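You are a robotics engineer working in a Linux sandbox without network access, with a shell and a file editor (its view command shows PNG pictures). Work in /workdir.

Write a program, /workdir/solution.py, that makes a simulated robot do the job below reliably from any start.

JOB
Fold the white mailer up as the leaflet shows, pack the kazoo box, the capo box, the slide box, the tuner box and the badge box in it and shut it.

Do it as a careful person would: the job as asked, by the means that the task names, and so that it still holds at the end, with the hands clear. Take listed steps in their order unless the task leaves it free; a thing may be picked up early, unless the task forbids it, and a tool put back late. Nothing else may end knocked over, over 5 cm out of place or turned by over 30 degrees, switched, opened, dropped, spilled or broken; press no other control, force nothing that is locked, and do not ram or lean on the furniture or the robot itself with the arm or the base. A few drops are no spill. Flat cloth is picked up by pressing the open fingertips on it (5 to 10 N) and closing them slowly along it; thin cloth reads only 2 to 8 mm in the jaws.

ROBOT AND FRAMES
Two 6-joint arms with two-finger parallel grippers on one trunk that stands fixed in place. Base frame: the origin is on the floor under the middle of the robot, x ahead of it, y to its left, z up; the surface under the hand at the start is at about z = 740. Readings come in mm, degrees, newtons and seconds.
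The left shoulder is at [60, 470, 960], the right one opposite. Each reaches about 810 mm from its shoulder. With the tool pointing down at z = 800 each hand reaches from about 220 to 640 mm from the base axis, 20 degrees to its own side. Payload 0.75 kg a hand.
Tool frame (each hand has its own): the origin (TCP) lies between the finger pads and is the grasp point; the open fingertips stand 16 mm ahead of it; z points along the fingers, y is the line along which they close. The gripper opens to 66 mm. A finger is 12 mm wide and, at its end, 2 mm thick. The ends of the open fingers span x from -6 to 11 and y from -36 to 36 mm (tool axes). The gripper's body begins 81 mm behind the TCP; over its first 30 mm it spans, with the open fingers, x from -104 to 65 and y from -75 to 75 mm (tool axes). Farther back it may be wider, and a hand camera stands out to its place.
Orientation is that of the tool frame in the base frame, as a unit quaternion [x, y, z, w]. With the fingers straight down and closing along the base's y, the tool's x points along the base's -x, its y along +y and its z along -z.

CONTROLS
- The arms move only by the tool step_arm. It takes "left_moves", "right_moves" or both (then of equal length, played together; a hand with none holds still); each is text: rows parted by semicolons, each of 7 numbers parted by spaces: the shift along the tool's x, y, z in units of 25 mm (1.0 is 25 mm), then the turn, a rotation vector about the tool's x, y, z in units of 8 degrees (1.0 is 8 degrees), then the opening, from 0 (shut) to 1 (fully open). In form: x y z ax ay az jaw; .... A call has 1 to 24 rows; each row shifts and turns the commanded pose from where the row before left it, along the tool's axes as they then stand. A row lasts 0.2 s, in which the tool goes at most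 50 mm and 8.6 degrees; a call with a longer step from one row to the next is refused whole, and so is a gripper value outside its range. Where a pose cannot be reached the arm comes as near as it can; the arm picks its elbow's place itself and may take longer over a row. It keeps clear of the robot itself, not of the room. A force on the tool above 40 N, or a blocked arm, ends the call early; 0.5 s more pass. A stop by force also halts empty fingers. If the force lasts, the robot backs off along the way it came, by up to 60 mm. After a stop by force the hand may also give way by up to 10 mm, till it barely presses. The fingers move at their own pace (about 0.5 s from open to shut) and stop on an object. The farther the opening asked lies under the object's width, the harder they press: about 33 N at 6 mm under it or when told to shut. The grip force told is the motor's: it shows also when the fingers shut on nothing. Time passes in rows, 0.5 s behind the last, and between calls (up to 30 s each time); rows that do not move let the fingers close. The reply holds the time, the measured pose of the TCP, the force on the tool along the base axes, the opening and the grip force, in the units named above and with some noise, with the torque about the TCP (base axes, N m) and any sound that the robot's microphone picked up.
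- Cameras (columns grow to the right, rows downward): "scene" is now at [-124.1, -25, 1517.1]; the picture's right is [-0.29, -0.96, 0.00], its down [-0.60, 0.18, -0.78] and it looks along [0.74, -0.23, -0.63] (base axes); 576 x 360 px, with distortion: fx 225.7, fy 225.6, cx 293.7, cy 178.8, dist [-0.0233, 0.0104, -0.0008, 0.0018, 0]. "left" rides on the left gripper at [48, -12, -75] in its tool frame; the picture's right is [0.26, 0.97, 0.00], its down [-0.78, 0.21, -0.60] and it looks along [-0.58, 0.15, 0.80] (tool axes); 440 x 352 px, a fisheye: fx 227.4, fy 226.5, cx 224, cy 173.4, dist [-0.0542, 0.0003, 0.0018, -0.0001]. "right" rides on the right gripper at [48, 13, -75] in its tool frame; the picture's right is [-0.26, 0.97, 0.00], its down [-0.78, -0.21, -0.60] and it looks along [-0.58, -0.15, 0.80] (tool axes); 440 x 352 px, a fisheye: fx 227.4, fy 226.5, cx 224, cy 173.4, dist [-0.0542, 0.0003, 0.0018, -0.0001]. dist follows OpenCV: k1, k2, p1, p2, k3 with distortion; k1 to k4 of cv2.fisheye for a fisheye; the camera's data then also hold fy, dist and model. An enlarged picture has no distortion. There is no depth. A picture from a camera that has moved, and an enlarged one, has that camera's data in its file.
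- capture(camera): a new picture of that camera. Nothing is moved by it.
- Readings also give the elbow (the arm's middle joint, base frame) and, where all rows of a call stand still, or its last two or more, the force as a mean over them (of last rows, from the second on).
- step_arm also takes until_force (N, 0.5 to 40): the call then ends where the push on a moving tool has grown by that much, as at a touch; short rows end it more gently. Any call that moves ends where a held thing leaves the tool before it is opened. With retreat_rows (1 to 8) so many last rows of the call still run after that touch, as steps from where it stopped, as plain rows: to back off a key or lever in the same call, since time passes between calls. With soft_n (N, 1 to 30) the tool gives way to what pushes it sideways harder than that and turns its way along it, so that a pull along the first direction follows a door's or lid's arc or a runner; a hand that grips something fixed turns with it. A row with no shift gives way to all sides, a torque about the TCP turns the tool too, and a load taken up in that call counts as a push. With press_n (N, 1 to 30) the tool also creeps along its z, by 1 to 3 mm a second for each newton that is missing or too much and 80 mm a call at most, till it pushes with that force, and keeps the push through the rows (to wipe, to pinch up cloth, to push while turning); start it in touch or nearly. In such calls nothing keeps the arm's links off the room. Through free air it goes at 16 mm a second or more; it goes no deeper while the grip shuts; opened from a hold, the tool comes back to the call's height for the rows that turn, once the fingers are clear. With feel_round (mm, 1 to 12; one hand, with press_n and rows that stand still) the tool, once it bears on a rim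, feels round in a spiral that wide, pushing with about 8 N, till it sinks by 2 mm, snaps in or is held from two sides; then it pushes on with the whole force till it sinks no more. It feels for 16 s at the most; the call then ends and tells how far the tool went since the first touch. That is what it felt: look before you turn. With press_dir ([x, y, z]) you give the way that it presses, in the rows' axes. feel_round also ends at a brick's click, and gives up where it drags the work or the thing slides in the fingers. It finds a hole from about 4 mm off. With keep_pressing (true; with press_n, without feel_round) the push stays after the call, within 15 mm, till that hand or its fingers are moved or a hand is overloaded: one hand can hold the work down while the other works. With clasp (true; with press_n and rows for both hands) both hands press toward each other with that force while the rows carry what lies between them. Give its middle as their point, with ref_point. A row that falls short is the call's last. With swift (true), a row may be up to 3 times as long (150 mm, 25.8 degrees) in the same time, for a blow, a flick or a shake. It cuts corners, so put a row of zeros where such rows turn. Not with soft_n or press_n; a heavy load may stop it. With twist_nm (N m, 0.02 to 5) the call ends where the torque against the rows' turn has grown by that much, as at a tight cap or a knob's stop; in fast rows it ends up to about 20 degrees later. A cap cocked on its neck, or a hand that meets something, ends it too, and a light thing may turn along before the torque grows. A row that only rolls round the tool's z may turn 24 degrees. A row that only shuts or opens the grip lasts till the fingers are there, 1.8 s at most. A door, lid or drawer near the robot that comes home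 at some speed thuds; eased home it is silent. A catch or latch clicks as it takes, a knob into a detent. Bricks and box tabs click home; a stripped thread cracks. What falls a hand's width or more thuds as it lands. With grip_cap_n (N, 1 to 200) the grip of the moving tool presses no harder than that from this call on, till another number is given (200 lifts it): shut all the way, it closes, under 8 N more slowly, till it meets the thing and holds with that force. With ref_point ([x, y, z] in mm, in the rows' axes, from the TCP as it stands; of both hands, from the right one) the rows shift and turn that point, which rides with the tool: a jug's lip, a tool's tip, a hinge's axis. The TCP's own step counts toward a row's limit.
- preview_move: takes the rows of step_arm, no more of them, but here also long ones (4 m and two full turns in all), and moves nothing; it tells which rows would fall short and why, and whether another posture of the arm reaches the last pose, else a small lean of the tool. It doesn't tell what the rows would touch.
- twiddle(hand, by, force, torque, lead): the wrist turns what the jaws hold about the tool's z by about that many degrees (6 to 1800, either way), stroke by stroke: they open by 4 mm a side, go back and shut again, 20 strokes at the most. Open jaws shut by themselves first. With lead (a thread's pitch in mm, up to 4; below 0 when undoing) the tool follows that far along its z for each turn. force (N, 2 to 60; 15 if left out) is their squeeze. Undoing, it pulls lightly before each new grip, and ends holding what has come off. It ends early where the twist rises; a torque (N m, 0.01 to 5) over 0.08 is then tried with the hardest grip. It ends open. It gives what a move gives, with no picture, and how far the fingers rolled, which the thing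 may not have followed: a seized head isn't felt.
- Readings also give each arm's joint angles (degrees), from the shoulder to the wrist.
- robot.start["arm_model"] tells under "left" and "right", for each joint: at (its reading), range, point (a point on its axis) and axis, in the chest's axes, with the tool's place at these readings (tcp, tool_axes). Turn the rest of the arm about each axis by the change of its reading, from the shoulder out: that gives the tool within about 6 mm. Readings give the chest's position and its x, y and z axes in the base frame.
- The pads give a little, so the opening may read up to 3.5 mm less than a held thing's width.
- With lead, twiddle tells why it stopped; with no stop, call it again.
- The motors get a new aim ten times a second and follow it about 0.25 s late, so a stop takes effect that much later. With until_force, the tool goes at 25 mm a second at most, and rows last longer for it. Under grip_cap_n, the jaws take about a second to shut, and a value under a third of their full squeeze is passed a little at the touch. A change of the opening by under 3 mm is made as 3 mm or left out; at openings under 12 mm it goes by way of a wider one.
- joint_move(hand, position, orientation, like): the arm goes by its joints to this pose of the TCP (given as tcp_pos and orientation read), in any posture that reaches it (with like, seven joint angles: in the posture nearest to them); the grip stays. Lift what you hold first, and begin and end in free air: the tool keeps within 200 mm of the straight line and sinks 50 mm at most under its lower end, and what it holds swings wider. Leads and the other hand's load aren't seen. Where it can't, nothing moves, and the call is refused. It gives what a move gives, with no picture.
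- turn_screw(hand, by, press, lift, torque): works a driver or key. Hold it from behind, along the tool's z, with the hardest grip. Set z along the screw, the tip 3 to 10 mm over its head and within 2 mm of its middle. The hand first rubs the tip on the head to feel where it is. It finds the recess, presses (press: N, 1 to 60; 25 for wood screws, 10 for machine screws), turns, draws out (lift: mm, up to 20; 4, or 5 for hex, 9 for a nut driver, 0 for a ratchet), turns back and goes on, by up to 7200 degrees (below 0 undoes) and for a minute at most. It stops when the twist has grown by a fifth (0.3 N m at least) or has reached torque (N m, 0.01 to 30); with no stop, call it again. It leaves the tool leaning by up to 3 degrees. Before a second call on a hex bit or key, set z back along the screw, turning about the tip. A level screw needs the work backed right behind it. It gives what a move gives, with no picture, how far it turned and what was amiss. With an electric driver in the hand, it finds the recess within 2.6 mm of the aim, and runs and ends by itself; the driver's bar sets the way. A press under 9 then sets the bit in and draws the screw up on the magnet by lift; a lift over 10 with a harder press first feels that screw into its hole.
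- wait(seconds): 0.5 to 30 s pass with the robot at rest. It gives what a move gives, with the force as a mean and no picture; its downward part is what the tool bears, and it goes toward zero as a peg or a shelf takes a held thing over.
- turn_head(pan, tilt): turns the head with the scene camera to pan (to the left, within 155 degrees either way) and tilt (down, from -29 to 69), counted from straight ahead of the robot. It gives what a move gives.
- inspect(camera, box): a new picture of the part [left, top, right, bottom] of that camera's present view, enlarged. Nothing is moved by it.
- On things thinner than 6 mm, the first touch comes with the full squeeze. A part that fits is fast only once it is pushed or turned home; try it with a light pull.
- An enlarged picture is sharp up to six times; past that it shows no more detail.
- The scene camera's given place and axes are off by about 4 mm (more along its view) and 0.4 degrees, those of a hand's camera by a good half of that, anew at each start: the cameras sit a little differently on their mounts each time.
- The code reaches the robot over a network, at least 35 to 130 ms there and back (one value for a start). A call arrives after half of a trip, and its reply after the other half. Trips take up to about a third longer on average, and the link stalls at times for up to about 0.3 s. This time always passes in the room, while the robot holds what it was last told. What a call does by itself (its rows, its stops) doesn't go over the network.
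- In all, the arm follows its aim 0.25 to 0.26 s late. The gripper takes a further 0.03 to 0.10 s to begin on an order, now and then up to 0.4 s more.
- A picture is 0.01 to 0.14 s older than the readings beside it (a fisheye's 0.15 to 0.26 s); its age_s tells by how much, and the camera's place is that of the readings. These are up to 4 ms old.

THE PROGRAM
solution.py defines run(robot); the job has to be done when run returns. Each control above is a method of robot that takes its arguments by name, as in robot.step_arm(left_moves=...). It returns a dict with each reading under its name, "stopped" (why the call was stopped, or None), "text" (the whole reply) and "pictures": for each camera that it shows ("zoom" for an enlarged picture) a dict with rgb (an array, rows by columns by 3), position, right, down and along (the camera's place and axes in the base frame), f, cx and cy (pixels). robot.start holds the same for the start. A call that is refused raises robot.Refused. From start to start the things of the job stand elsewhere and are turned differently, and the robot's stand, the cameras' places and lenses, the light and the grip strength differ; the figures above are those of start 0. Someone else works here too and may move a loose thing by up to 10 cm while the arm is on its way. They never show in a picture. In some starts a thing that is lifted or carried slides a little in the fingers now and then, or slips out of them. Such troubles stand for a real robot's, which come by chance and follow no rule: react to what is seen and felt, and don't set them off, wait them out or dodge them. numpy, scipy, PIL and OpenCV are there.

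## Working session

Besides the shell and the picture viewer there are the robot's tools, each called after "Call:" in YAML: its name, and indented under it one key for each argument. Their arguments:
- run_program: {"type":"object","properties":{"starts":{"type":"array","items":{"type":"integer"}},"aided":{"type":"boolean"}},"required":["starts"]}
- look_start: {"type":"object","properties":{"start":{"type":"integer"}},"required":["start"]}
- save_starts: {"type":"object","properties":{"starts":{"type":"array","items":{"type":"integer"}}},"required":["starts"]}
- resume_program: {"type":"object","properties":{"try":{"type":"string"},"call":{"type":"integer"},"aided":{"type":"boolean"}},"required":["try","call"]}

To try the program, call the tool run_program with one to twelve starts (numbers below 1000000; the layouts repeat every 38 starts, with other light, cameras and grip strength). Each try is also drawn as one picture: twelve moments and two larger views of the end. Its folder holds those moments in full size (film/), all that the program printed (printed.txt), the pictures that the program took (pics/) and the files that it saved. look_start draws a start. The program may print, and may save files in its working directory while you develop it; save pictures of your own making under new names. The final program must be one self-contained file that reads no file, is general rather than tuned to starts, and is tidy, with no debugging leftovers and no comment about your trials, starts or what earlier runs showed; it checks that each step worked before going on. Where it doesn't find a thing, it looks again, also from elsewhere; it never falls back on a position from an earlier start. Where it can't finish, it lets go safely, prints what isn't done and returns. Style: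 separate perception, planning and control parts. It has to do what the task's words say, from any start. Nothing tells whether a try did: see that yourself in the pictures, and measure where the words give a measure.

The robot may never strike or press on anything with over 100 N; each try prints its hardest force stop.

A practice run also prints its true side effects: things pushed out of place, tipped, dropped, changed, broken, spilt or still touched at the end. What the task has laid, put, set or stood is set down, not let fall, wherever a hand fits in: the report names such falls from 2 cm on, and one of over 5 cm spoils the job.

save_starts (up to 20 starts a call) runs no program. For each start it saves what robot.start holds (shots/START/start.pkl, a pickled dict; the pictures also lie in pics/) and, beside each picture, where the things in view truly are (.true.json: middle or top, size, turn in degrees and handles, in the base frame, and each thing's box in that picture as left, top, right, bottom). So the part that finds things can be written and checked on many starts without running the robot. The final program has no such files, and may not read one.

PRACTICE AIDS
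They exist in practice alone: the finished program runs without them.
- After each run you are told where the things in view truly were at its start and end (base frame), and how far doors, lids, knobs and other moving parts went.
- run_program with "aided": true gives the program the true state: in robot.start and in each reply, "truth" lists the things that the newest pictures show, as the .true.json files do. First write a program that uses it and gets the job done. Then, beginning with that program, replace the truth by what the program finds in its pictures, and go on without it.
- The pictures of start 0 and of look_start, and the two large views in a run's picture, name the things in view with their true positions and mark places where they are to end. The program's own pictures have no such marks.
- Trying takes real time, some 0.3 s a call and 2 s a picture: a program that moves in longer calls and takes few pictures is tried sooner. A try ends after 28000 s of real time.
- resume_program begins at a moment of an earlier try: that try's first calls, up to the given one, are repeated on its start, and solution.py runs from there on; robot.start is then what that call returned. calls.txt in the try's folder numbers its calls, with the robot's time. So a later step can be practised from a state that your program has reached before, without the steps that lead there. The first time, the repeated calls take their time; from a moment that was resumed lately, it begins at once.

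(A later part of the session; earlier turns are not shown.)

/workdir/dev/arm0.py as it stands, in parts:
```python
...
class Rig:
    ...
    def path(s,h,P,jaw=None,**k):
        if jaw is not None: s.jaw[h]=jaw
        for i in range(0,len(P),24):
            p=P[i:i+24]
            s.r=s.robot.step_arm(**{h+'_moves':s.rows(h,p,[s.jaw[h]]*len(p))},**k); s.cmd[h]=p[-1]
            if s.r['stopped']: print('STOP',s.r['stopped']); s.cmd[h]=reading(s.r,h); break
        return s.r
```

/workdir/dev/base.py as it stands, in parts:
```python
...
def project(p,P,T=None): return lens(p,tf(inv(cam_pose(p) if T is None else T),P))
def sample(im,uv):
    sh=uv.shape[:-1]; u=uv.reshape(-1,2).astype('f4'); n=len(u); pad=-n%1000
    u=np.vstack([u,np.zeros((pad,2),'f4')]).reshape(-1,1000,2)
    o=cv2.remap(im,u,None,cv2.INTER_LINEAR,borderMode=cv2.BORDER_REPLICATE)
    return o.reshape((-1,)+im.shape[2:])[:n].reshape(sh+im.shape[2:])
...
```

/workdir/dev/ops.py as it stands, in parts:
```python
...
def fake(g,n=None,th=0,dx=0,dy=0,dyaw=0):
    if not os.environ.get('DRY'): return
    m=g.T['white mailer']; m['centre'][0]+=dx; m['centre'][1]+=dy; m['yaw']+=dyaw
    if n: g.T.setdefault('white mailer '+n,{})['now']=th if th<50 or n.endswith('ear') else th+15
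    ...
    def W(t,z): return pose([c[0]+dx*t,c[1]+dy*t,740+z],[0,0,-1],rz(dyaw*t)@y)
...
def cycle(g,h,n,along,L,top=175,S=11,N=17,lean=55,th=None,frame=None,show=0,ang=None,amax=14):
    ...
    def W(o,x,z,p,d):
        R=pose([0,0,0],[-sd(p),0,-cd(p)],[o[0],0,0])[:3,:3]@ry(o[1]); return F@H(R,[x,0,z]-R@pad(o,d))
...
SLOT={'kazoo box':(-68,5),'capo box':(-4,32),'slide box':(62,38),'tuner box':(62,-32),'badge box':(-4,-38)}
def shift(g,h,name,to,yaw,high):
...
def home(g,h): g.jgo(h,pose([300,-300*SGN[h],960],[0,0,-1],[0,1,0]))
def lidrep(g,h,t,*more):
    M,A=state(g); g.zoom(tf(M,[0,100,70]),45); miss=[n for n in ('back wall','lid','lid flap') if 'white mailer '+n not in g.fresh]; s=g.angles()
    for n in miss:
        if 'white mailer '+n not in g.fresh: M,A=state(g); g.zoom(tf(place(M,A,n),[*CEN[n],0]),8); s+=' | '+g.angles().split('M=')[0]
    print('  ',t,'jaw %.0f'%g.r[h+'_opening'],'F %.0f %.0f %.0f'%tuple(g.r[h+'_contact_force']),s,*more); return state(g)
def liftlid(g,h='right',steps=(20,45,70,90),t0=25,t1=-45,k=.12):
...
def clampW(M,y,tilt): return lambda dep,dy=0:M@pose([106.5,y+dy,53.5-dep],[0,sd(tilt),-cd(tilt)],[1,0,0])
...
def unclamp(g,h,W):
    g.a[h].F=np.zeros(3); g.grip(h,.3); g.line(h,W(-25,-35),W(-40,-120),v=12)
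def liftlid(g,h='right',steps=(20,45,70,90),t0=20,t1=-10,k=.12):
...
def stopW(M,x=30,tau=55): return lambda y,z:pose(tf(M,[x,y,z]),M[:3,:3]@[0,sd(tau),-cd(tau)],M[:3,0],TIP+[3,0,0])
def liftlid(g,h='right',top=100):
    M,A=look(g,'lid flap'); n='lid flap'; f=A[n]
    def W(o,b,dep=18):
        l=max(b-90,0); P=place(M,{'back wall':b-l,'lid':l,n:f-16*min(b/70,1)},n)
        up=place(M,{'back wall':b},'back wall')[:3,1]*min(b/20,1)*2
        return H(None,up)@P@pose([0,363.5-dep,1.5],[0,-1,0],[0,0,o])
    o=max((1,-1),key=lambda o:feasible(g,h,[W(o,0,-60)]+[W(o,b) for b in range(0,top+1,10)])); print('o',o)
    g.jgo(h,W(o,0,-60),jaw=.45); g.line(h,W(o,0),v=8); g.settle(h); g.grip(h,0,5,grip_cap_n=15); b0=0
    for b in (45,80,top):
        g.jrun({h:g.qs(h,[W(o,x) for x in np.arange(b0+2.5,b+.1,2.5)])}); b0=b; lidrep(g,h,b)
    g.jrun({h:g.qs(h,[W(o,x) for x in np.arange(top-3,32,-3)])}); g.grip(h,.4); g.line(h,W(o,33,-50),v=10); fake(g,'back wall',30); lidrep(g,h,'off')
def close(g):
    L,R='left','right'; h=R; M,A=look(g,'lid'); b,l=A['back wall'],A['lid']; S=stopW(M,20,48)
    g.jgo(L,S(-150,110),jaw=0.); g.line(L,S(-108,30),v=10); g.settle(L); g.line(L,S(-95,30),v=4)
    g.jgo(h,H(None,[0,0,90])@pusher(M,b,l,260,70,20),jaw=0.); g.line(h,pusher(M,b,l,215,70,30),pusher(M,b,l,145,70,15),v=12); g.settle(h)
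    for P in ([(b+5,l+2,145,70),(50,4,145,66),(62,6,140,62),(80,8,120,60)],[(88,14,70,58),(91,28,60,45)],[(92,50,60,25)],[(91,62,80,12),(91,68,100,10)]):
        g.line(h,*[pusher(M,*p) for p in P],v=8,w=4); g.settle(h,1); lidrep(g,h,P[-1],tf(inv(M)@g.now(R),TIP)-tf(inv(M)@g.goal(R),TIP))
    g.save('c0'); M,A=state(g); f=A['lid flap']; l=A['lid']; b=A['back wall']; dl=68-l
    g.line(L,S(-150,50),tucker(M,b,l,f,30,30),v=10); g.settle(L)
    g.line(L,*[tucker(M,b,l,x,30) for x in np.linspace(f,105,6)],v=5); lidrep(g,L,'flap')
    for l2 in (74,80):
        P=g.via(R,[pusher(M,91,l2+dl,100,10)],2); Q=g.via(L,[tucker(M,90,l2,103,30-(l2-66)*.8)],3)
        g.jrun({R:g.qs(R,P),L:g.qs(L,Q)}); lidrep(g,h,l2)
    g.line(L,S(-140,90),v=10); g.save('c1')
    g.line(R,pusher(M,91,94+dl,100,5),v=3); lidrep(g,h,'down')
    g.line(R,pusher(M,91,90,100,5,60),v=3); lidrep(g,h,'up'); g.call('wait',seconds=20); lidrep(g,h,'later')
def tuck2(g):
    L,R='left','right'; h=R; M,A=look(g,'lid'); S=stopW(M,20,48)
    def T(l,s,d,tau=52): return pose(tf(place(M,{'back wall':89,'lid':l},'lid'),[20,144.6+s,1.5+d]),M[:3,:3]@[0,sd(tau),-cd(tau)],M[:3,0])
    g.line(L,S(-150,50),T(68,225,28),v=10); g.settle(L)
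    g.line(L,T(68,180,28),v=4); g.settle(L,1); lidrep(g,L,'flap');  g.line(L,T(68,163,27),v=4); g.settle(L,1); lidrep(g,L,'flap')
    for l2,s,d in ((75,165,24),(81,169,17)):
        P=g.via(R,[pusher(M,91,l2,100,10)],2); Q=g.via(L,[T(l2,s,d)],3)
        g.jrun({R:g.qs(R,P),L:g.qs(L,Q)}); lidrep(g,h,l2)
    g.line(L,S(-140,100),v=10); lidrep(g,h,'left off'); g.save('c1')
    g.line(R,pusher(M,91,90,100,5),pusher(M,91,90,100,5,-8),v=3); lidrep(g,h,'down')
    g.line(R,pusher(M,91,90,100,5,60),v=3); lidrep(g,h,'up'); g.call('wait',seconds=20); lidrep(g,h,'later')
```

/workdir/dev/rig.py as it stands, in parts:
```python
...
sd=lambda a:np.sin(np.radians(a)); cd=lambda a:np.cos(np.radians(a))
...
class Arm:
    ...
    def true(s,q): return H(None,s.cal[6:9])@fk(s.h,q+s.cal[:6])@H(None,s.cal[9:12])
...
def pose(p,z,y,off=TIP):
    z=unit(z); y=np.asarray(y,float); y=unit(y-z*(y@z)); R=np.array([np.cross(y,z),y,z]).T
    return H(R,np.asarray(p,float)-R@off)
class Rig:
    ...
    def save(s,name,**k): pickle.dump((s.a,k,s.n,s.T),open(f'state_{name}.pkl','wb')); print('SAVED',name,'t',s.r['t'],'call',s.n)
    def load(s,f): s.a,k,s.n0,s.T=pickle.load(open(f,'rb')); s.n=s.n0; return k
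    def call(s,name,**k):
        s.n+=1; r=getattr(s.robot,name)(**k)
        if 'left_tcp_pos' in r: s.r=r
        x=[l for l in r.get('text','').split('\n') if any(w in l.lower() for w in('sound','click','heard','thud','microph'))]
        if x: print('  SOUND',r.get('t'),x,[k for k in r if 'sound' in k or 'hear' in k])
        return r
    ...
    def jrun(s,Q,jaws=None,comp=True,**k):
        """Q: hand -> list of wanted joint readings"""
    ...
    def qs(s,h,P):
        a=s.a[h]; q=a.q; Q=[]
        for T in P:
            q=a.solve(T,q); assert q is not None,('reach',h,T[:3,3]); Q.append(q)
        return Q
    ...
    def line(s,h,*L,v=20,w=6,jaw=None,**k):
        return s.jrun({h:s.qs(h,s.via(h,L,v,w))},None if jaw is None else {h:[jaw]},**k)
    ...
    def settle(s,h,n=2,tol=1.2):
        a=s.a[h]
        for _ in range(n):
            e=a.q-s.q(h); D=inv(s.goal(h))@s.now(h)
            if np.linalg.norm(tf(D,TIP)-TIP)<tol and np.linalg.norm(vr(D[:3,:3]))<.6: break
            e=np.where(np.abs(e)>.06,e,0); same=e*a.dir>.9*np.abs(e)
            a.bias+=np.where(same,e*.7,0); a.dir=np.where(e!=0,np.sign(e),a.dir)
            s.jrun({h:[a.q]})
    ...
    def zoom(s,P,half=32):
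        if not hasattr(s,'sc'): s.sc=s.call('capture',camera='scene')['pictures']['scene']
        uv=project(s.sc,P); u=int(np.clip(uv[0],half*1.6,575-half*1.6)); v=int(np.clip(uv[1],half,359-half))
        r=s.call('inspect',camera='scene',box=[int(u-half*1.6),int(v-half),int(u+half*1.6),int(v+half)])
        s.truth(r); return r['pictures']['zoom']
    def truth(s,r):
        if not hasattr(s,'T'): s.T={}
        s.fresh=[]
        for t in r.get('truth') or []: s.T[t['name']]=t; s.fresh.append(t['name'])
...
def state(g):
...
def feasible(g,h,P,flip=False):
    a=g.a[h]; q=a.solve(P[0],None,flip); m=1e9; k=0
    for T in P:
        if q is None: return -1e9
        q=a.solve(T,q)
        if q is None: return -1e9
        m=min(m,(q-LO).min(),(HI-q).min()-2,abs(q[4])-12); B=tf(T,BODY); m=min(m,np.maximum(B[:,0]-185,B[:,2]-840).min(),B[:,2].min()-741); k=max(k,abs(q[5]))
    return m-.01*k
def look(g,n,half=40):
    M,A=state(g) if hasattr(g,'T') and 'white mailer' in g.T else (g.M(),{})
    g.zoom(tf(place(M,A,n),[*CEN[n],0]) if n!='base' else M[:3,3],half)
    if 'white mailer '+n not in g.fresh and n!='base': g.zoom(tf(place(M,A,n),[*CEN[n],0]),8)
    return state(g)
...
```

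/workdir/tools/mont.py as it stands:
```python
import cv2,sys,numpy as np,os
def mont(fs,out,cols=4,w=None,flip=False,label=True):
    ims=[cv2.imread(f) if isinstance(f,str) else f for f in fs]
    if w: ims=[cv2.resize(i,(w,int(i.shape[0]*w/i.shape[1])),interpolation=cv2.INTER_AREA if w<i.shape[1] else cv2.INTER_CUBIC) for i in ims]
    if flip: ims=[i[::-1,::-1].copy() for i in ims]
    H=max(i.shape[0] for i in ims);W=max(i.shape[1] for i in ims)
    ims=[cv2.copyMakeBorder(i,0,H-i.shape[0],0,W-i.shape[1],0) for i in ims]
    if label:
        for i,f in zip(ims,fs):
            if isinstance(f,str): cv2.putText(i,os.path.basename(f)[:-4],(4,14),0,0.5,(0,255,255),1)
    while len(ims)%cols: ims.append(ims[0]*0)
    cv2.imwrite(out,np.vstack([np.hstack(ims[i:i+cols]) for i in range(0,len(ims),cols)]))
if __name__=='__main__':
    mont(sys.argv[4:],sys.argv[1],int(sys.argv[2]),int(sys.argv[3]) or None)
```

Call:
resume_program:
  try: "runs/056_start24"
  call: 1044
  aided: true

```text
start 24: the program ran to its end; ended at 1672 s after 28 calls; force stops 0; side effects: none; picture: runs/057_start24/film.png
truly, at the start (base frame, mm): white mailer middle [394.0, -132.0, 741.0], turned -165.0 degrees; kazoo box middle [549.0, 202.0, 760.0], turned -100.0 degrees; white mailer inside top [395.0, -134.0, 743.0], turned -165.0 degrees; capo box middle [478.0, 219.0, 759.0], turned -107.0 degrees; slide box middle [407.0, 236.0, 761.0], turned -98.0 degrees; tuner box middle [342.0, 297.0, 760.0], turned -106.0 degrees; badge box middle [322.0, 211.0, 758.0], turned -99.0 degrees; white mailer front wall middle [364.0, -18.0, 741.0], turned to -0.0 degrees (shut 90.0, open 0.0); order board middle [434.0, 230.0, 744.0], turned -103.0 degrees; white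 mailer wall top middle [357.0, 11.0, 741.0], turned to -0.0 degrees (shut 90.0, open 0.0); white mailer inner wall middle [349.0, 39.0, 741.0], turned to -0.0 degrees (shut 90.0, open 0.0); white mailer right front ear middle [236.0, -52.0, 741.0], turned to -0.0 degrees (shut 90.0, open 0.0); white mailer right side middle [265.0, -166.0, 741.0], turned to 0.0 degrees (shut 90.0, open 0.0); white mailer left front ear middle [493.0, 15.0, 741.0], turned to -0.0 degrees (shut 90.0, open 0.0); white mailer left side middle [523.0, -99.0, 741.0], turned to 0.0 degrees (shut 90.0, open 0.0); white mailer back wall middle [424.0, -247.0, 741.0], turned to -0.0 degrees (shut 90.0, open 0.0)
truly, at the end (base frame, mm): white mailer middle [401.0, -178.0, 741.0], turned -178.0 degrees; kazoo box middle [467.0, -183.0, 754.0], turned 92.0 degrees; white mailer inside top [401.0, -180.0, 743.0], turned -178.0 degrees; capo box middle [407.0, -213.0, 753.0], turned -88.0 degrees; slide box middle [341.0, -220.0, 755.0], turned 92.0 degrees; tuner box middle [340.0, -150.0, 754.0], turned 91.0 degrees; badge box middle [402.0, -137.0, 752.0], turned -90.0 degrees; white mailer wall top middle [399.0, -90.0, 795.0], turned to 80.0 degrees (shut 90.0, open 0.0); white mailer front wall middle [399.0, -87.0, 768.0], turned to 89.6 degrees (shut 90.0, open 0.0); white mailer lid flap middle [403.0, -239.0, 964.0], turned to 34.7 degrees (shut 90.0, open 0.0); white mailer right lid wing middle [302.0, -261.0, 865.0], turned to 90.3 degrees (shut 90.0, open 0.0); white mailer inner wall middle [399.0, -94.0, 770.0], turned to 99.1 degrees (shut 90.0, open 0.0); white mailer lid middle [404.0, -279.0, 867.0], turned to 53.1 degrees (shut 90.0, open 0.0); white mailer right side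 middle [295.0, -181.0, 768.0], turned to 89.0 degrees (shut 90.0, open 0.0); white mailer right back ear middle [326.0, -270.0, 768.0], turned to 88.4 degrees (shut 90.0, open 0.0); white mailer left side middle [508.0, -176.0, 768.0], turned to 89.1 degrees (shut 90.0, open 0.0)
truly, parts that move: white mailer front wall turns from 90 (shut) to 0 (open) degrees: -0 at the start, -0 to 89.6 on the way, 89.6 at the end; white mailer wall top turns from 90 (shut) to 0 (open) degrees: -0 at the start, -0 to 80 on the way, 80 at the end; white mailer inner wall turns from 90 (shut) to 0 (open) degrees: -0 at the start, -0 to 99.3 on the way, 99.1 at the end; white mailer right front ear turns from 90 (shut) to 0 (open) degrees: -0 at the start, -0 to 89.9 on the way, 89.6 at the end; white mailer right side turns from 90 (shut) to 0 (open) degrees: 0 at the start, 0 to 89.4 on the way, 89 at the end; white mailer left front ear turns from 90 (shut) to 0 (open) degrees: -0 at the start, -0 to -0 on the way, -0 at the end; white mailer left side turns from 90 (shut) to 0 (open) degrees: 0 at the start, 0 to 89.1 on the way, 89.1 at the end; white mailer back wall turns from 90 (shut) to 0 (open) degrees: -0 at the start, -0 to 90.5 on the way, 84.5 at the end
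   flap jaw 0 F 0 3 -4 bw=90 fw=90 iw=99 llw=90 l=67 lf=73 rfe=90 rlw=91 wt=80 M=399,-166,741 -179
   flap jaw 0 F -3 8 2 bw=86 l=75 M=400,-178,741 -179
   75 jaw 0 F -5 -7 2 bw=87 l=80 lf=66 M=400,-180,741 -178
   81 jaw 0 F -1 -2 4 bw=89 l=83 lf=59 M=400,-180,741 -178
   left off jaw 0 F -1 -1 4  M=400,-180,741 -178
SAVED c1 t 1638.8 call 1061
   down jaw 0 F -1 0 24 bw=90 l=88 lf=12 M=401,-179,741 -179
   up jaw 0 F -2 -2 -6 l=70 lf=35 M=401,-179,741 -178 | bw=85 
   later jaw 0 F 3 2 -1 l=68 M=401,-178,741 -178 |  
   end jaw 0 F 6 4 0 l=53 rbe=88 M=401,-178,741 -178 |
```

```bash
cd /workdir && python3 - <<'E'
s=open('dev/ops.py').read()
i=s.index("    g.save('c0'); M,A=state(g); f=A['lid flap']"); j=s.index("def tuck2")
s=s[:i]+"    g.save('c0')\n"+s[j:]
s=s.replace("n:f-16*min(b/70,1)","n:f-12*min(b/70,1)")
s=s.replace("[(91,62,80,12),(91,68,100,10)]","[(91,60,80,12),(91,65,100,10)]").replace("T(68,225,28)","T(65,220,30)").replace("T(68,180,28)","T(65,178,30)").replace("T(68,163,27)","T(65,163,29)")
open('dev/ops.py','w').write(s)
E
cat > solution.py <<'E'
import sys; sys.path.insert(0,'/workdir/dev')
from ops import *
def run(robot):
    g=Rig(robot); g.load('/workdir/runs/056_start24/state_0.pkl'); L='left'; R=h='right'
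    M,A=state(g); WL=clampW(M,-35,42); cycle(g,R,'lid flap',0,46,140,N=18)
    liftlid(g,top=95); unclamp(g,L,WL)
    home(g,R); home(g,L); g.truth(g.call('capture',camera='scene')); g.zoom([430,230,750]); g.save('1')
    for n,s in SLOT.items():
        shift(g,L,n,np.array([370,10,740.]),0,50); home(g,L)
        M,A=look(g,'base'); shift(g,R,n,tf(M,[*s,3]),g.T['white mailer']['yaw']+90,75); home(g,R)
    g.save('2'); close(g); tuck2(g)
E
python3 tools/dry.py 24 runs/056_start24/state_0.pkl
```

```text
   [45. 23.] [40.9  1.9 -4.1] [ 0.4 -0.2 -0.2] 21.75558 0.0 angle 58
cycle lid flap a=39 (1, 0) 58 -> 72 moved [0. 0.] call 829
o 1
   45 jaw 0 F 0 0 -0 fw=90 iw=100 lbe=90 lfe=90 llw=90 ls=89 lf=72 rbe=91 rfe=90 rlw=91 rs=89 wt=80 M=398,-171,741 -178
   80 jaw 0 F 0 0 -0  M=398,-171,741 -178

  File "/workdir/tools/dry.py", line 36, in <module>
  File "/workdir/solution.py", line 6, in run
  File "/workdir/dev/ops.py", line 269, in liftlid
  File "/workdir/dev/rig.py", line 54, in jrun
AssertionError: ('limit', 'right', array([ 51.4,  42.5,  58.2, -41.3, 124.6,  37.7]))
```

Call:
resume_program:
  try: "runs/056_start24"
  call: 816
  aided: true

```text
start 24: the program crashed; ended at 1292 s after 28 calls; force stops 0; side effects: fanbox flap is still touched; fanbox right side is still touched; picture: runs/058_start24/film.png
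truly, at the start (base frame, mm): white mailer middle [394.0, -132.0, 741.0], turned -165.0 degrees; kazoo box middle [549.0, 202.0, 760.0], turned -100.0 degrees; white mailer inside top [395.0, -134.0, 743.0], turned -165.0 degrees; capo box middle [478.0, 219.0, 759.0], turned -107.0 degrees; slide box middle [407.0, 236.0, 761.0], turned -98.0 degrees; tuner box middle [342.0, 297.0, 760.0], turned -106.0 degrees; badge box middle [322.0, 211.0, 758.0], turned -99.0 degrees; white mailer front wall middle [364.0, -18.0, 741.0], turned to -0.0 degrees (shut 90.0, open 0.0); order board middle [434.0, 230.0, 744.0], turned -103.0 degrees; white mailer wall top middle [357.0, 11.0, 741.0], turned to -0.0 degrees (shut 90.0, open 0.0); white mailer inner wall middle [349.0, 39.0, 741.0], turned to -0.0 degrees (shut 90.0, open 0.0); white mailer right front ear middle [236.0, -52.0, 741.0], turned to -0.0 degrees (shut 90.0, open 0.0); white mailer right side middle [265.0, -166.0, 741.0], turned to 0.0 degrees (shut 90.0, open 0.0); white mailer left front ear middle [493.0, 15.0, 741.0], turned to -0.0 degrees (shut 90.0, open 0.0); white mailer left side middle [523.0, -99.0, 741.0], turned to 0.0 degrees (shut 90.0, open 0.0); white mailer back wall middle [424.0, -247.0, 741.0], turned to -0.0 degrees (shut 90.0, open 0.0)
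truly, at the end (base frame, mm): white mailer middle [399.0, -171.0, 742.0], turned -178.0 degrees; kazoo box middle [549.0, 202.0, 760.0], turned -100.0 degrees; white mailer inside top [399.0, -172.0, 743.0], turned -178.0 degrees; capo box middle [478.0, 219.0, 759.0], turned -107.0 degrees; slide box middle [407.0, 236.0, 761.0], turned -98.0 degrees; tuner box middle [342.0, 297.0, 760.0], turned -106.0 degrees; badge box middle [322.0, 211.0, 758.0], turned -99.0 degrees; white mailer lid flap middle [403.0, -287.0, 978.0], turned to 58.9 degrees (shut 90.0, open 0.0); white mailer right side middle [292.0, -175.0, 768.0], turned to 89.2 degrees (shut 90.0, open 0.0); white mailer wall top middle [395.0, -82.0, 795.0], turned to 79.6 degrees (shut 90.0, open 0.0); white mailer lid middle [403.0, -291.0, 878.0], turned to 10.1 degrees (shut 90.0, open 0.0); white mailer front wall middle [395.0, -79.0, 768.0], turned to 89.6 degrees (shut 90.0, open 0.0); white mailer right back ear middle [324.0, -261.0, 769.0], turned to 91.2 degrees (shut 90.0, open 0.0); white mailer left lid wing middle [504.0, -268.0, 885.0], turned to 89.8 degrees (shut 90.0, open 0.0); white mailer right lid wing middle [300.0, -275.0, 884.0], turned to 90.7 degrees (shut 90.0, open 0.0); white mailer back wall middle [402.0, -271.0, 767.0], turned to 71.4 degrees (shut 90.0, open 0.0)
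truly, parts that move: white mailer front wall turns from 90 (shut) to 0 (open) degrees: -0 at the start, -0 to 89.6 on the way, 89.6 at the end; white mailer wall top turns from 90 (shut) to 0 (open) degrees: -0 at the start, -0 to 79.6 on the way, 79.6 at the end; white mailer inner wall turns from 90 (shut) to 0 (open) degrees: -0 at the start, -0 to 99.5 on the way, 99.5 at the end; white mailer right front ear turns from 90 (shut) to 0 (open) degrees: -0 at the start, -0 to -0 on the way, -0 at the end; white mailer right side turns from 90 (shut) to 0 (open) degrees: 0 at the start, 0 to 89.2 on the way, 89.2 at the end; white mailer left front ear turns from 90 (shut) to 0 (open) degrees: -0 at the start, -0 to -0 on the way, -0 at the end; white mailer left side turns from 90 (shut) to 0 (open) degrees: 0 at the start, 0 to 88.7 on the way, 88.6 at the end; white mailer back wall turns from 90 (shut) to 0 (open) degrees: -0 at the start, -0 to 71.4 on the way, 71.4 at the end
   [45. 23.] [32.   2.5  0.7] [-6.8  7.2 14.7] 20.6 0.1 angle 136
cycle lid flap a=39 (1, 0) 58 -> 73 moved [0. 0.] call 832
o 1
   45 jaw 2 F -9 -2 -4 fw=90 iw=100 llw=90 l=11 lf=63 rbe=91 rlw=91 rs=89 wt=80 M=398,-171,742 -178 | bw=36 
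   80 jaw 2 F -9 -10 -6 l=10 lf=59 M=399,-171,742 -178 | bw=71 
Traceback (most recent call last):
  File "solution.py", line 6, in run
    liftlid(g,top=95); unclamp(g,L,WL)
    ~~~~~~~^^^^^^^^^^
  File "/workdir/dev/ops.py", line 269, in liftlid
    g.jrun({h:g.qs(h,[W(o,x) for x in np.arange(b0+2.5,b+.1,2.5)])}); b0=b; lidrep(g,h,b)
    ~~~~~~^^^^^^^^^^^^^^^^^^^^^^^^^^^^^^^^^^^^^^^^^^^^^^^^^^^^^^^^^^
  File "/workdir/dev/rig.py", line 54, in jrun
    assert (q>LO+1).all() and (q<HI-2.5).all(),('limit',h,q)
           ^^^^^^^^^^^^^^^^^^^^^^^^^^^^^^^^^^^
AssertionError: ('limit', 'right', array([ 51.4,  43.2,  57.7, -41.9, 125.3,  37.6]))
```

```bash
cd /workdir && python3 - <<'E'
s=open('dev/ops.py').read()
s=s.replace("return H(None,up)@P@pose([0,363.5-dep,1.5],[0,-1,0],[0,0,o])\n    o=max((1,-1),key=lambda o:feasible(g,h,[W(o,0,-60)]+[W(o,b) for b in range(0,top+1,10)])); print('o',o)",
"return H(None,up)@P@pose([0,363.5-dep,1.5],[-sd(o[1]),-cd(o[1]),0],[0,0,o[0]])\n    o=max([(a,b) for a in(1,-1) for b in(0,15,30,40)],key=lambda o:min(10,feasible(g,h,[W(o,0,-60)]+[W(o,b) for b in range(0,top+6,10)]))-.01*o[1]); print('o',o)")
s=s.replace("np.arange(b0+2.5,b+.1,2.5)])}); b0=b; lidrep(g,h,b)\n    g.jrun({h:g.qs(h,[W(o,x) for x in np.arange(top-3","np.arange(b0+2.5,b+.1,2.5)])}); b0=b; g.settle(h,1); lidrep(g,h,b)\n    g.jrun({h:g.qs(h,[W(o,x) for x in np.arange(top-3")
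s=s.replace("def liftlid(g,h='right',top=100):","def liftlid(g,h='right',top=100):\n    fake(g,'lid flap',58)")
open('dev/ops.py','w').write(s)
E
python3 tools/dry.py 24 runs/056_start24/state_0.pkl
```

```text
dry ok 151 calls 1360 rows
```

Call:
resume_program:
  try: "runs/056_start24"
  call: 816
  aided: true

```text
start 24: the program ran to its end; ended at 1686 s after 265 calls; force stops 0; side effects: none; picture: runs/059_start24/film.png
truly, at the start (base frame, mm): white mailer middle [394.0, -132.0, 741.0], turned -165.0 degrees; kazoo box middle [549.0, 202.0, 760.0], turned -100.0 degrees; white mailer inside top [395.0, -134.0, 743.0], turned -165.0 degrees; capo box middle [478.0, 219.0, 759.0], turned -107.0 degrees; slide box middle [407.0, 236.0, 761.0], turned -98.0 degrees; tuner box middle [342.0, 297.0, 760.0], turned -106.0 degrees; badge box middle [322.0, 211.0, 758.0], turned -99.0 degrees; white mailer front wall middle [364.0, -18.0, 741.0], turned to -0.0 degrees (shut 90.0, open 0.0); order board middle [434.0, 230.0, 744.0], turned -103.0 degrees; white mailer wall top middle [357.0, 11.0, 741.0], turned to -0.0 degrees (shut 90.0, open 0.0); white mailer inner wall middle [349.0, 39.0, 741.0], turned to -0.0 degrees (shut 90.0, open 0.0); white mailer right front ear middle [236.0, -52.0, 741.0], turned to -0.0 degrees (shut 90.0, open 0.0); white mailer right side middle [265.0, -166.0, 741.0], turned to 0.0 degrees (shut 90.0, open 0.0); white mailer left front ear middle [493.0, 15.0, 741.0], turned to -0.0 degrees (shut 90.0, open 0.0); white mailer left side middle [523.0, -99.0, 741.0], turned to 0.0 degrees (shut 90.0, open 0.0); white mailer back wall middle [424.0, -247.0, 741.0], turned to -0.0 degrees (shut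 90.0, open 0.0)
truly, at the end (base frame, mm): white mailer middle [398.0, -174.0, 741.0], turned -177.0 degrees; white mailer inside top [398.0, -176.0, 743.0], turned -177.0 degrees; white mailer lid middle [398.0, -181.0, 793.0], turned to 93.4 degrees (shut 90.0, open 0.0); white mailer wall top middle [394.0, -86.0, 795.0], turned to 79.8 degrees (shut 90.0, open 0.0); white mailer front wall middle [394.0, -82.0, 768.0], turned to 89.6 degrees (shut 90.0, open 0.0); white mailer inner wall middle [394.0, -89.0, 770.0], turned to 99.3 degrees (shut 90.0, open 0.0); white mailer lid flap middle [394.0, -94.0, 769.0], turned to 86.4 degrees (shut 90.0, open 0.0); white mailer right front ear middle [317.0, -89.0, 768.0], turned to 89.6 degrees (shut 90.0, open 0.0); white mailer left lid wing middle [500.0, -173.0, 772.0], turned to 89.7 degrees (shut 90.0, open 0.0); white mailer right lid wing middle [296.0, -183.0, 772.0], turned to 90.2 degrees (shut 90.0, open 0.0); white mailer back wall middle [402.0, -267.0, 768.0], turned to 87.7 degrees (shut 90.0, open 0.0); white mailer left side middle [504.0, -169.0, 768.0], turned to 89.6 degrees (shut 90.0, open 0.0); white mailer right side middle [291.0, -179.0, 768.0], turned to 89.6 degrees (shut 90.0, open 0.0); white mailer left back ear middle [479.0, -259.0, 768.0], turned to 89.7 degrees (shut 90.0, open 0.0); white mailer right back ear middle [325.0, -266.0, 768.0], turned to 89.7 degrees (shut 90.0, open 0.0); order board middle [434.0, 230.0, 744.0], turned -103.0 degrees
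truly, parts that move: white mailer front wall turns from 90 (shut) to 0 (open) degrees: -0 at the start, -0 to 89.6 on the way, 89.6 at the end; white mailer wall top turns from 90 (shut) to 0 (open) degrees: -0 at the start, -0 to 79.8 on the way, 79.8 at the end; white mailer inner wall turns from 90 (shut) to 0 (open) degrees: -0 at the start, -0 to 99.5 on the way, 99.3 at the end; white mailer right front ear turns from 90 (shut) to 0 (open) degrees: -0 at the start, -0 to 90 on the way, 89.6 at the end; white mailer right side turns from 90 (shut) to 0 (open) degrees: 0 at the start, 0 to 89.6 on the way, 89.6 at the end; white mailer left front ear turns from 90 (shut) to 0 (open) degrees: -0 at the start, -0 to -0 on the way, -0 at the end; white mailer left side turns from 90 (shut) to 0 (open) degrees: 0 at the start, 0 to 89.6 on the way, 89.6 at the end; white mailer back wall turns from 90 (shut) to 0 (open) degrees: -0 at the start, -0 to 90.6 on the way, 87.7 at the end
   [45. 23.] [32.6  2.5  0.4] [-6.2  7.6 15.4] 21.5 0.1 angle 135
cycle lid flap a=39 (1, 0) 58 -> 72 moved [0. 0.] call 832
o (1, 15)
   45 jaw 2 F 8 5 -3 fw=90 iw=100 llw=90 l=11 lf=62 rbe=91 rfe=90 rlw=91 rs=89 wt=80 M=398,-171,742 -178 |  
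   80 jaw 2 F 2 3 -4 lf=59 M=399,-170,742 -178 |  
   95 jaw 2 F -3 -4 -8 l=8 lf=61 M=400,-169,742 -177 |  
   off jaw 26 F -0 -1 -7 l=-0 lf=66 M=398,-170,741 -178 |  
SAVED 1 t 1313.4 call 860
left kazoo box 27.0 [6. 4.] -1.0 0
right kazoo box 27.0 [-4.1 -1.8] -1.0 0
left capo box 39.4 [2. 1.] 0.0 0
right capo box 39.4 [ 0.6 -2.1] 0.0 0
left slide box 25.5 [0. 1.] -1.0 0
right slide box 25.5 [-0.5 -3.2] 0.0 0
left tuner box 39.4 [3. 2.] 0.0 0
right tuner box 39.4 [-1.6 -0.2] 0.0 0
left badge box 41.2 [2. 4.] 0.0 0
right badge box 41.2 [-3.1 -3.1] 0.0 0
SAVED 2 t 1604.8 call 1033
   (80, 8, 120, 60) jaw 0 F -8 0 1 l=6 rs=89 M=400,-169,741 -179 |   [-0.2 -0.9 -1.8]
   (91, 28, 60, 45) jaw 0 F 9 -3 -4 bw=90 l=25 M=400,-168,741 -179 |   [-2.8  2.5 -0.5]
   (92, 50, 60, 25) jaw 0 F 9 2 -2 l=51 M=399,-168,741 -179 |   [-0.7  0.7 -1.1]
   (91, 65, 100, 10) jaw 0 F -2 -2 -5 l=66 M=399,-168,741 -178 [-0.5  2.4 -3.6]
SAVED c0 t 1639.9 call 1059
   flap jaw 0 F -7 8 4 l=65 lf=80 M=399,-168,741 -178
   flap jaw 0 F -6 11 4 bw=85 l=71 lf=107 M=399,-168,741 -178
   75 jaw 0 F -4 -5 2 bw=87 l=81 lf=94 M=398,-174,741 -177
   81 jaw 0 F -0 -1 4 l=86 lf=92 M=398,-174,741 -177
   left off jaw 0 F -0 -2 4  M=398,-174,741 -177
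SAVED c1 t 1657.5 call 1075
   down jaw 0 F -0 0 16 bw=91 l=92 lf=89 rs=90 M=398,-174,741 -177
   up jaw 0 F -2 -1 -6 bw=88 l=93 lf=86 M=398,-174,741 -177
   later jaw 0 F 2 2 -3  M=398,-174,741 -177
```

```bash
cd /workdir && cat tools/top.py; python3 - <<'E'
import json,numpy as np
for s in range(38):
    T={}
    for c in ('right','left','scene'):
        for t in json.load(open(f'shots/{s}/pics/000_{c}.true.json'))['things']: T[t['name']]=t
    m=T['white mailer']; b=T.get('order board')
    a=np.radians(b['yaw']); R=np.array([[np.cos(a),-np.sin(a)],[np.sin(a),np.cos(a)]]); C=np.array([[85,150],[-85,150],[85,-150],[-85,-150]])@R.T+b['centre'][:2]
    C=C[np.argsort(C[:,1])][:2]
    print(s,[int(v) for v in m['centre'][:2]],int(m['yaw']%360),'board',C.round().astype(int).tolist(),[n for n in T if not n.startswith('white') and n not in('order board','kazoo box','capo box','slide box','tuner box','badge box')],{tuple(T[n]['size']) for n in T if n.endswith('box')}-{(100,28,22),(80,40,20),(66,26,24),(46,40,22),(42,42,18)} or '')
E
```

```text
import sys,pickle,json; sys.path.insert(0,'dev'); sys.path.insert(0,'tools')
from base import *
from mont import mont
def top(s,z,S=.42):
    d=pickle.load(open(f'shots/{s}/start.pkl','rb')); p=d['pictures']['scene']
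    y,x=np.meshgrid(np.arange(600,-850,-1/S),np.arange(950,-50,-1/S))
    im=sample(p['rgb'],project(p,np.stack([x,y,x*0+z],-1)))[...,::-1]; im=(255*(im/255.)**.7).astype('u1')
    for t in range(0,901,100): cv2.line(im,(0,int((950-t)*S)),(8 if t%200 else 2000,int((950-t)*S)),(0,200,255)); cv2.putText(im,str(t),(0,int((950-t)*S)),0,.35,(0,255,255))
    for t in range(-800,601,200): cv2.line(im,(int((600-t)*S),0),(int((600-t)*S),2000),(0,200,255)); cv2.putText(im,str(t),(int((600-t)*S),12),0,.35,(0,255,255))
    cv2.putText(im,f'{s}',(30,40),0,.8,(255,255,0),2)
    return im
mont([top(s,740) for s in (0,2,6,7,13,18,21,27,30)],'view/a.png',3)
0 [492, -301] 195 board [[577, -50], [690, 77]] [] 
1 [473, -246] 182 board [[335, 3], [505, 6]] ['orange cloth'] 
2 [529, -347] 168 board [[530, -37], [683, 37]] [] 
3 [397, -288] 190 board [[425, -55], [271, 17]] [] 
4 [469, -221] 183 board [[483, -6], [612, 106]] [] 
5 [451, -189] 186 board [[413, 85], [582, 105]] [] 
6 [302, -416] 156 board [[198, -23], [494, 24]] ['mailer leaflet'] 
7 [377, -321] 150 board [[266, -35], [563, 7]] ['orange cloth'] 
8 [407, -175] 165 board [[245, 161], [538, 223]] ['orange cloth'] 
9 [436, -203] 164 board [[476, 9], [310, 47]] [] 
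10 [410, -231] 200 board [[437, 8], [272, 49]] [] 
11 [455, -205] 173 board [[588, 39], [296, 107]] [] 
12 [437, -326] 200 board [[450, -104], [584, 1]] [] 
13 [401, -261] 206 board [[281, -21], [581, -21]] [] 
14 [384, -204] 161 board [[550, 85], [250, 106]] ['orange cloth'] 
15 [386, -307] 169 board [[302, 8], [600, 39]] [] Traceback (most recent call last):
  File "<stdin>", line 7, in <module>
TypeError: 'NoneType' object is not subscriptable
```

```bash
cd /workdir && python3 - <<'E'
import json,numpy as np
for s in range(16,38):
    T={}
    for c in ('right','left','scene'):
        for t in json.load(open(f'shots/{s}/pics/000_{c}.true.json'))['things']: T[t['name']]=t
    m=T['white mailer']; b=T.get('order board'); C=np.zeros(0)
    if b:
        a=np.radians(b['yaw']); R=np.array([[np.cos(a),-np.sin(a)],[np.sin(a),np.cos(a)]]); C=np.array([[85,150],[-85,150],[85,-150],[-85,-150]])@R.T+b['centre'][:2]
        C=C[np.argsort(C[:,1])][:2]
    print(s,[int(v) for v in m['centre'][:2]],int(m['yaw']%360),'board',C.round().astype(int).tolist(),[n for n in T if not n.startswith('white') and n not in('order board','kazoo box','capo box','slide box','tuner box','badge box')],{tuple(T[n]['size']) for n in T if n.endswith('box')}-{(100,28,22),(80,40,20),(66,26,24),(46,40,22),(42,42,18)} or '')
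E
cat > tools/top.py <<'E'
import sys,pickle,json; sys.path.insert(0,'dev'); sys.path.insert(0,'tools')
from base import *
from mont import mont
def top(s,z,S=.25):
    d=pickle.load(open(f'shots/{s}/start.pkl','rb')); p=d['pictures']['scene']
    y,x=np.meshgrid(np.arange(550,-950,-1/S),np.arange(900,50,-1/S))
    im=sample(p['rgb'],project(p,np.stack([x,y,x*0+z],-1)))[...,::-1]; im=(255*(im/255.)**.7).astype('u1')
    for t in range(200,901,200): cv2.line(im,(0,int((900-t)*S)),(2000,int((900-t)*S)),(0,200,255))
    for t in (-400,0): cv2.line(im,(int((550-t)*S),0),(int((550-t)*S),2000),(0,200,255))
    cv2.putText(im,f'{s}',(5,20),0,.6,(255,255,0),2)
    return im
mont([top(int(s),740) for s in sys.argv[1:]],'view/a.png',4)
E
python3 tools/top.py $(seq 0 19)
```

```text
16 [435, -309] 170 board [] [] 
17 [433, -227] 177 board [[377, 1], [540, 48]] [] 
18 [484, -317] 192 board [[310, -45], [608, -14]] [] 
19 [424, -354] 161 board [] [] 
20 [409, -177] 192 board [[585, 134], [285, 144]] [] 
21 [374, -350] 154 board [[343, -74], [512, -56]] ['orange cloth', 'mailer leaflet'] 
22 [406, -166] 179 board [[407, 64], [564, 130]] ['orange cloth'] 
23 [380, -294] 199 board [[424, -10], [254, -7]] [] 
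24 [394, -132] 195 board [[561, 113], [269, 181]] [] 
25 [349, -208] 169 board [[258, 28], [556, 65]] [] 
26 [312, -149] 183 board [[422, 68], [252, 77]] ['orange cloth'] 
27 [320, -344] 219 board [[461, -103], [174, -15]] [] 
28 [433, -254] 208 board [[323, 19], [487, 63]] [] 
29 [386, -308] 185 board [[435, -13], [595, 45]] ['orange cloth'] 
30 [336, -130] 150 board [[492, 134], [192, 144]] [] 
31 [405, -344] 154 board [[333, -86], [503, -77]] [] 
32 [520, -248] 175 board [[460, 23], [630, 38]] [] 
33 [460, -188] 167 board [[342, 175], [642, 175]] [] 
34 [464, -205] 199 board [[495, 51], [663, 80]] [] 
35 [469, -269] 173 board [[515, 13], [346, 25]] [] 
36 [375, -339] 181 board [[483, -27], [211, 99]] [] 
37 [381, -214] 189 board [[294, 1], [583, 84]] [] 
```

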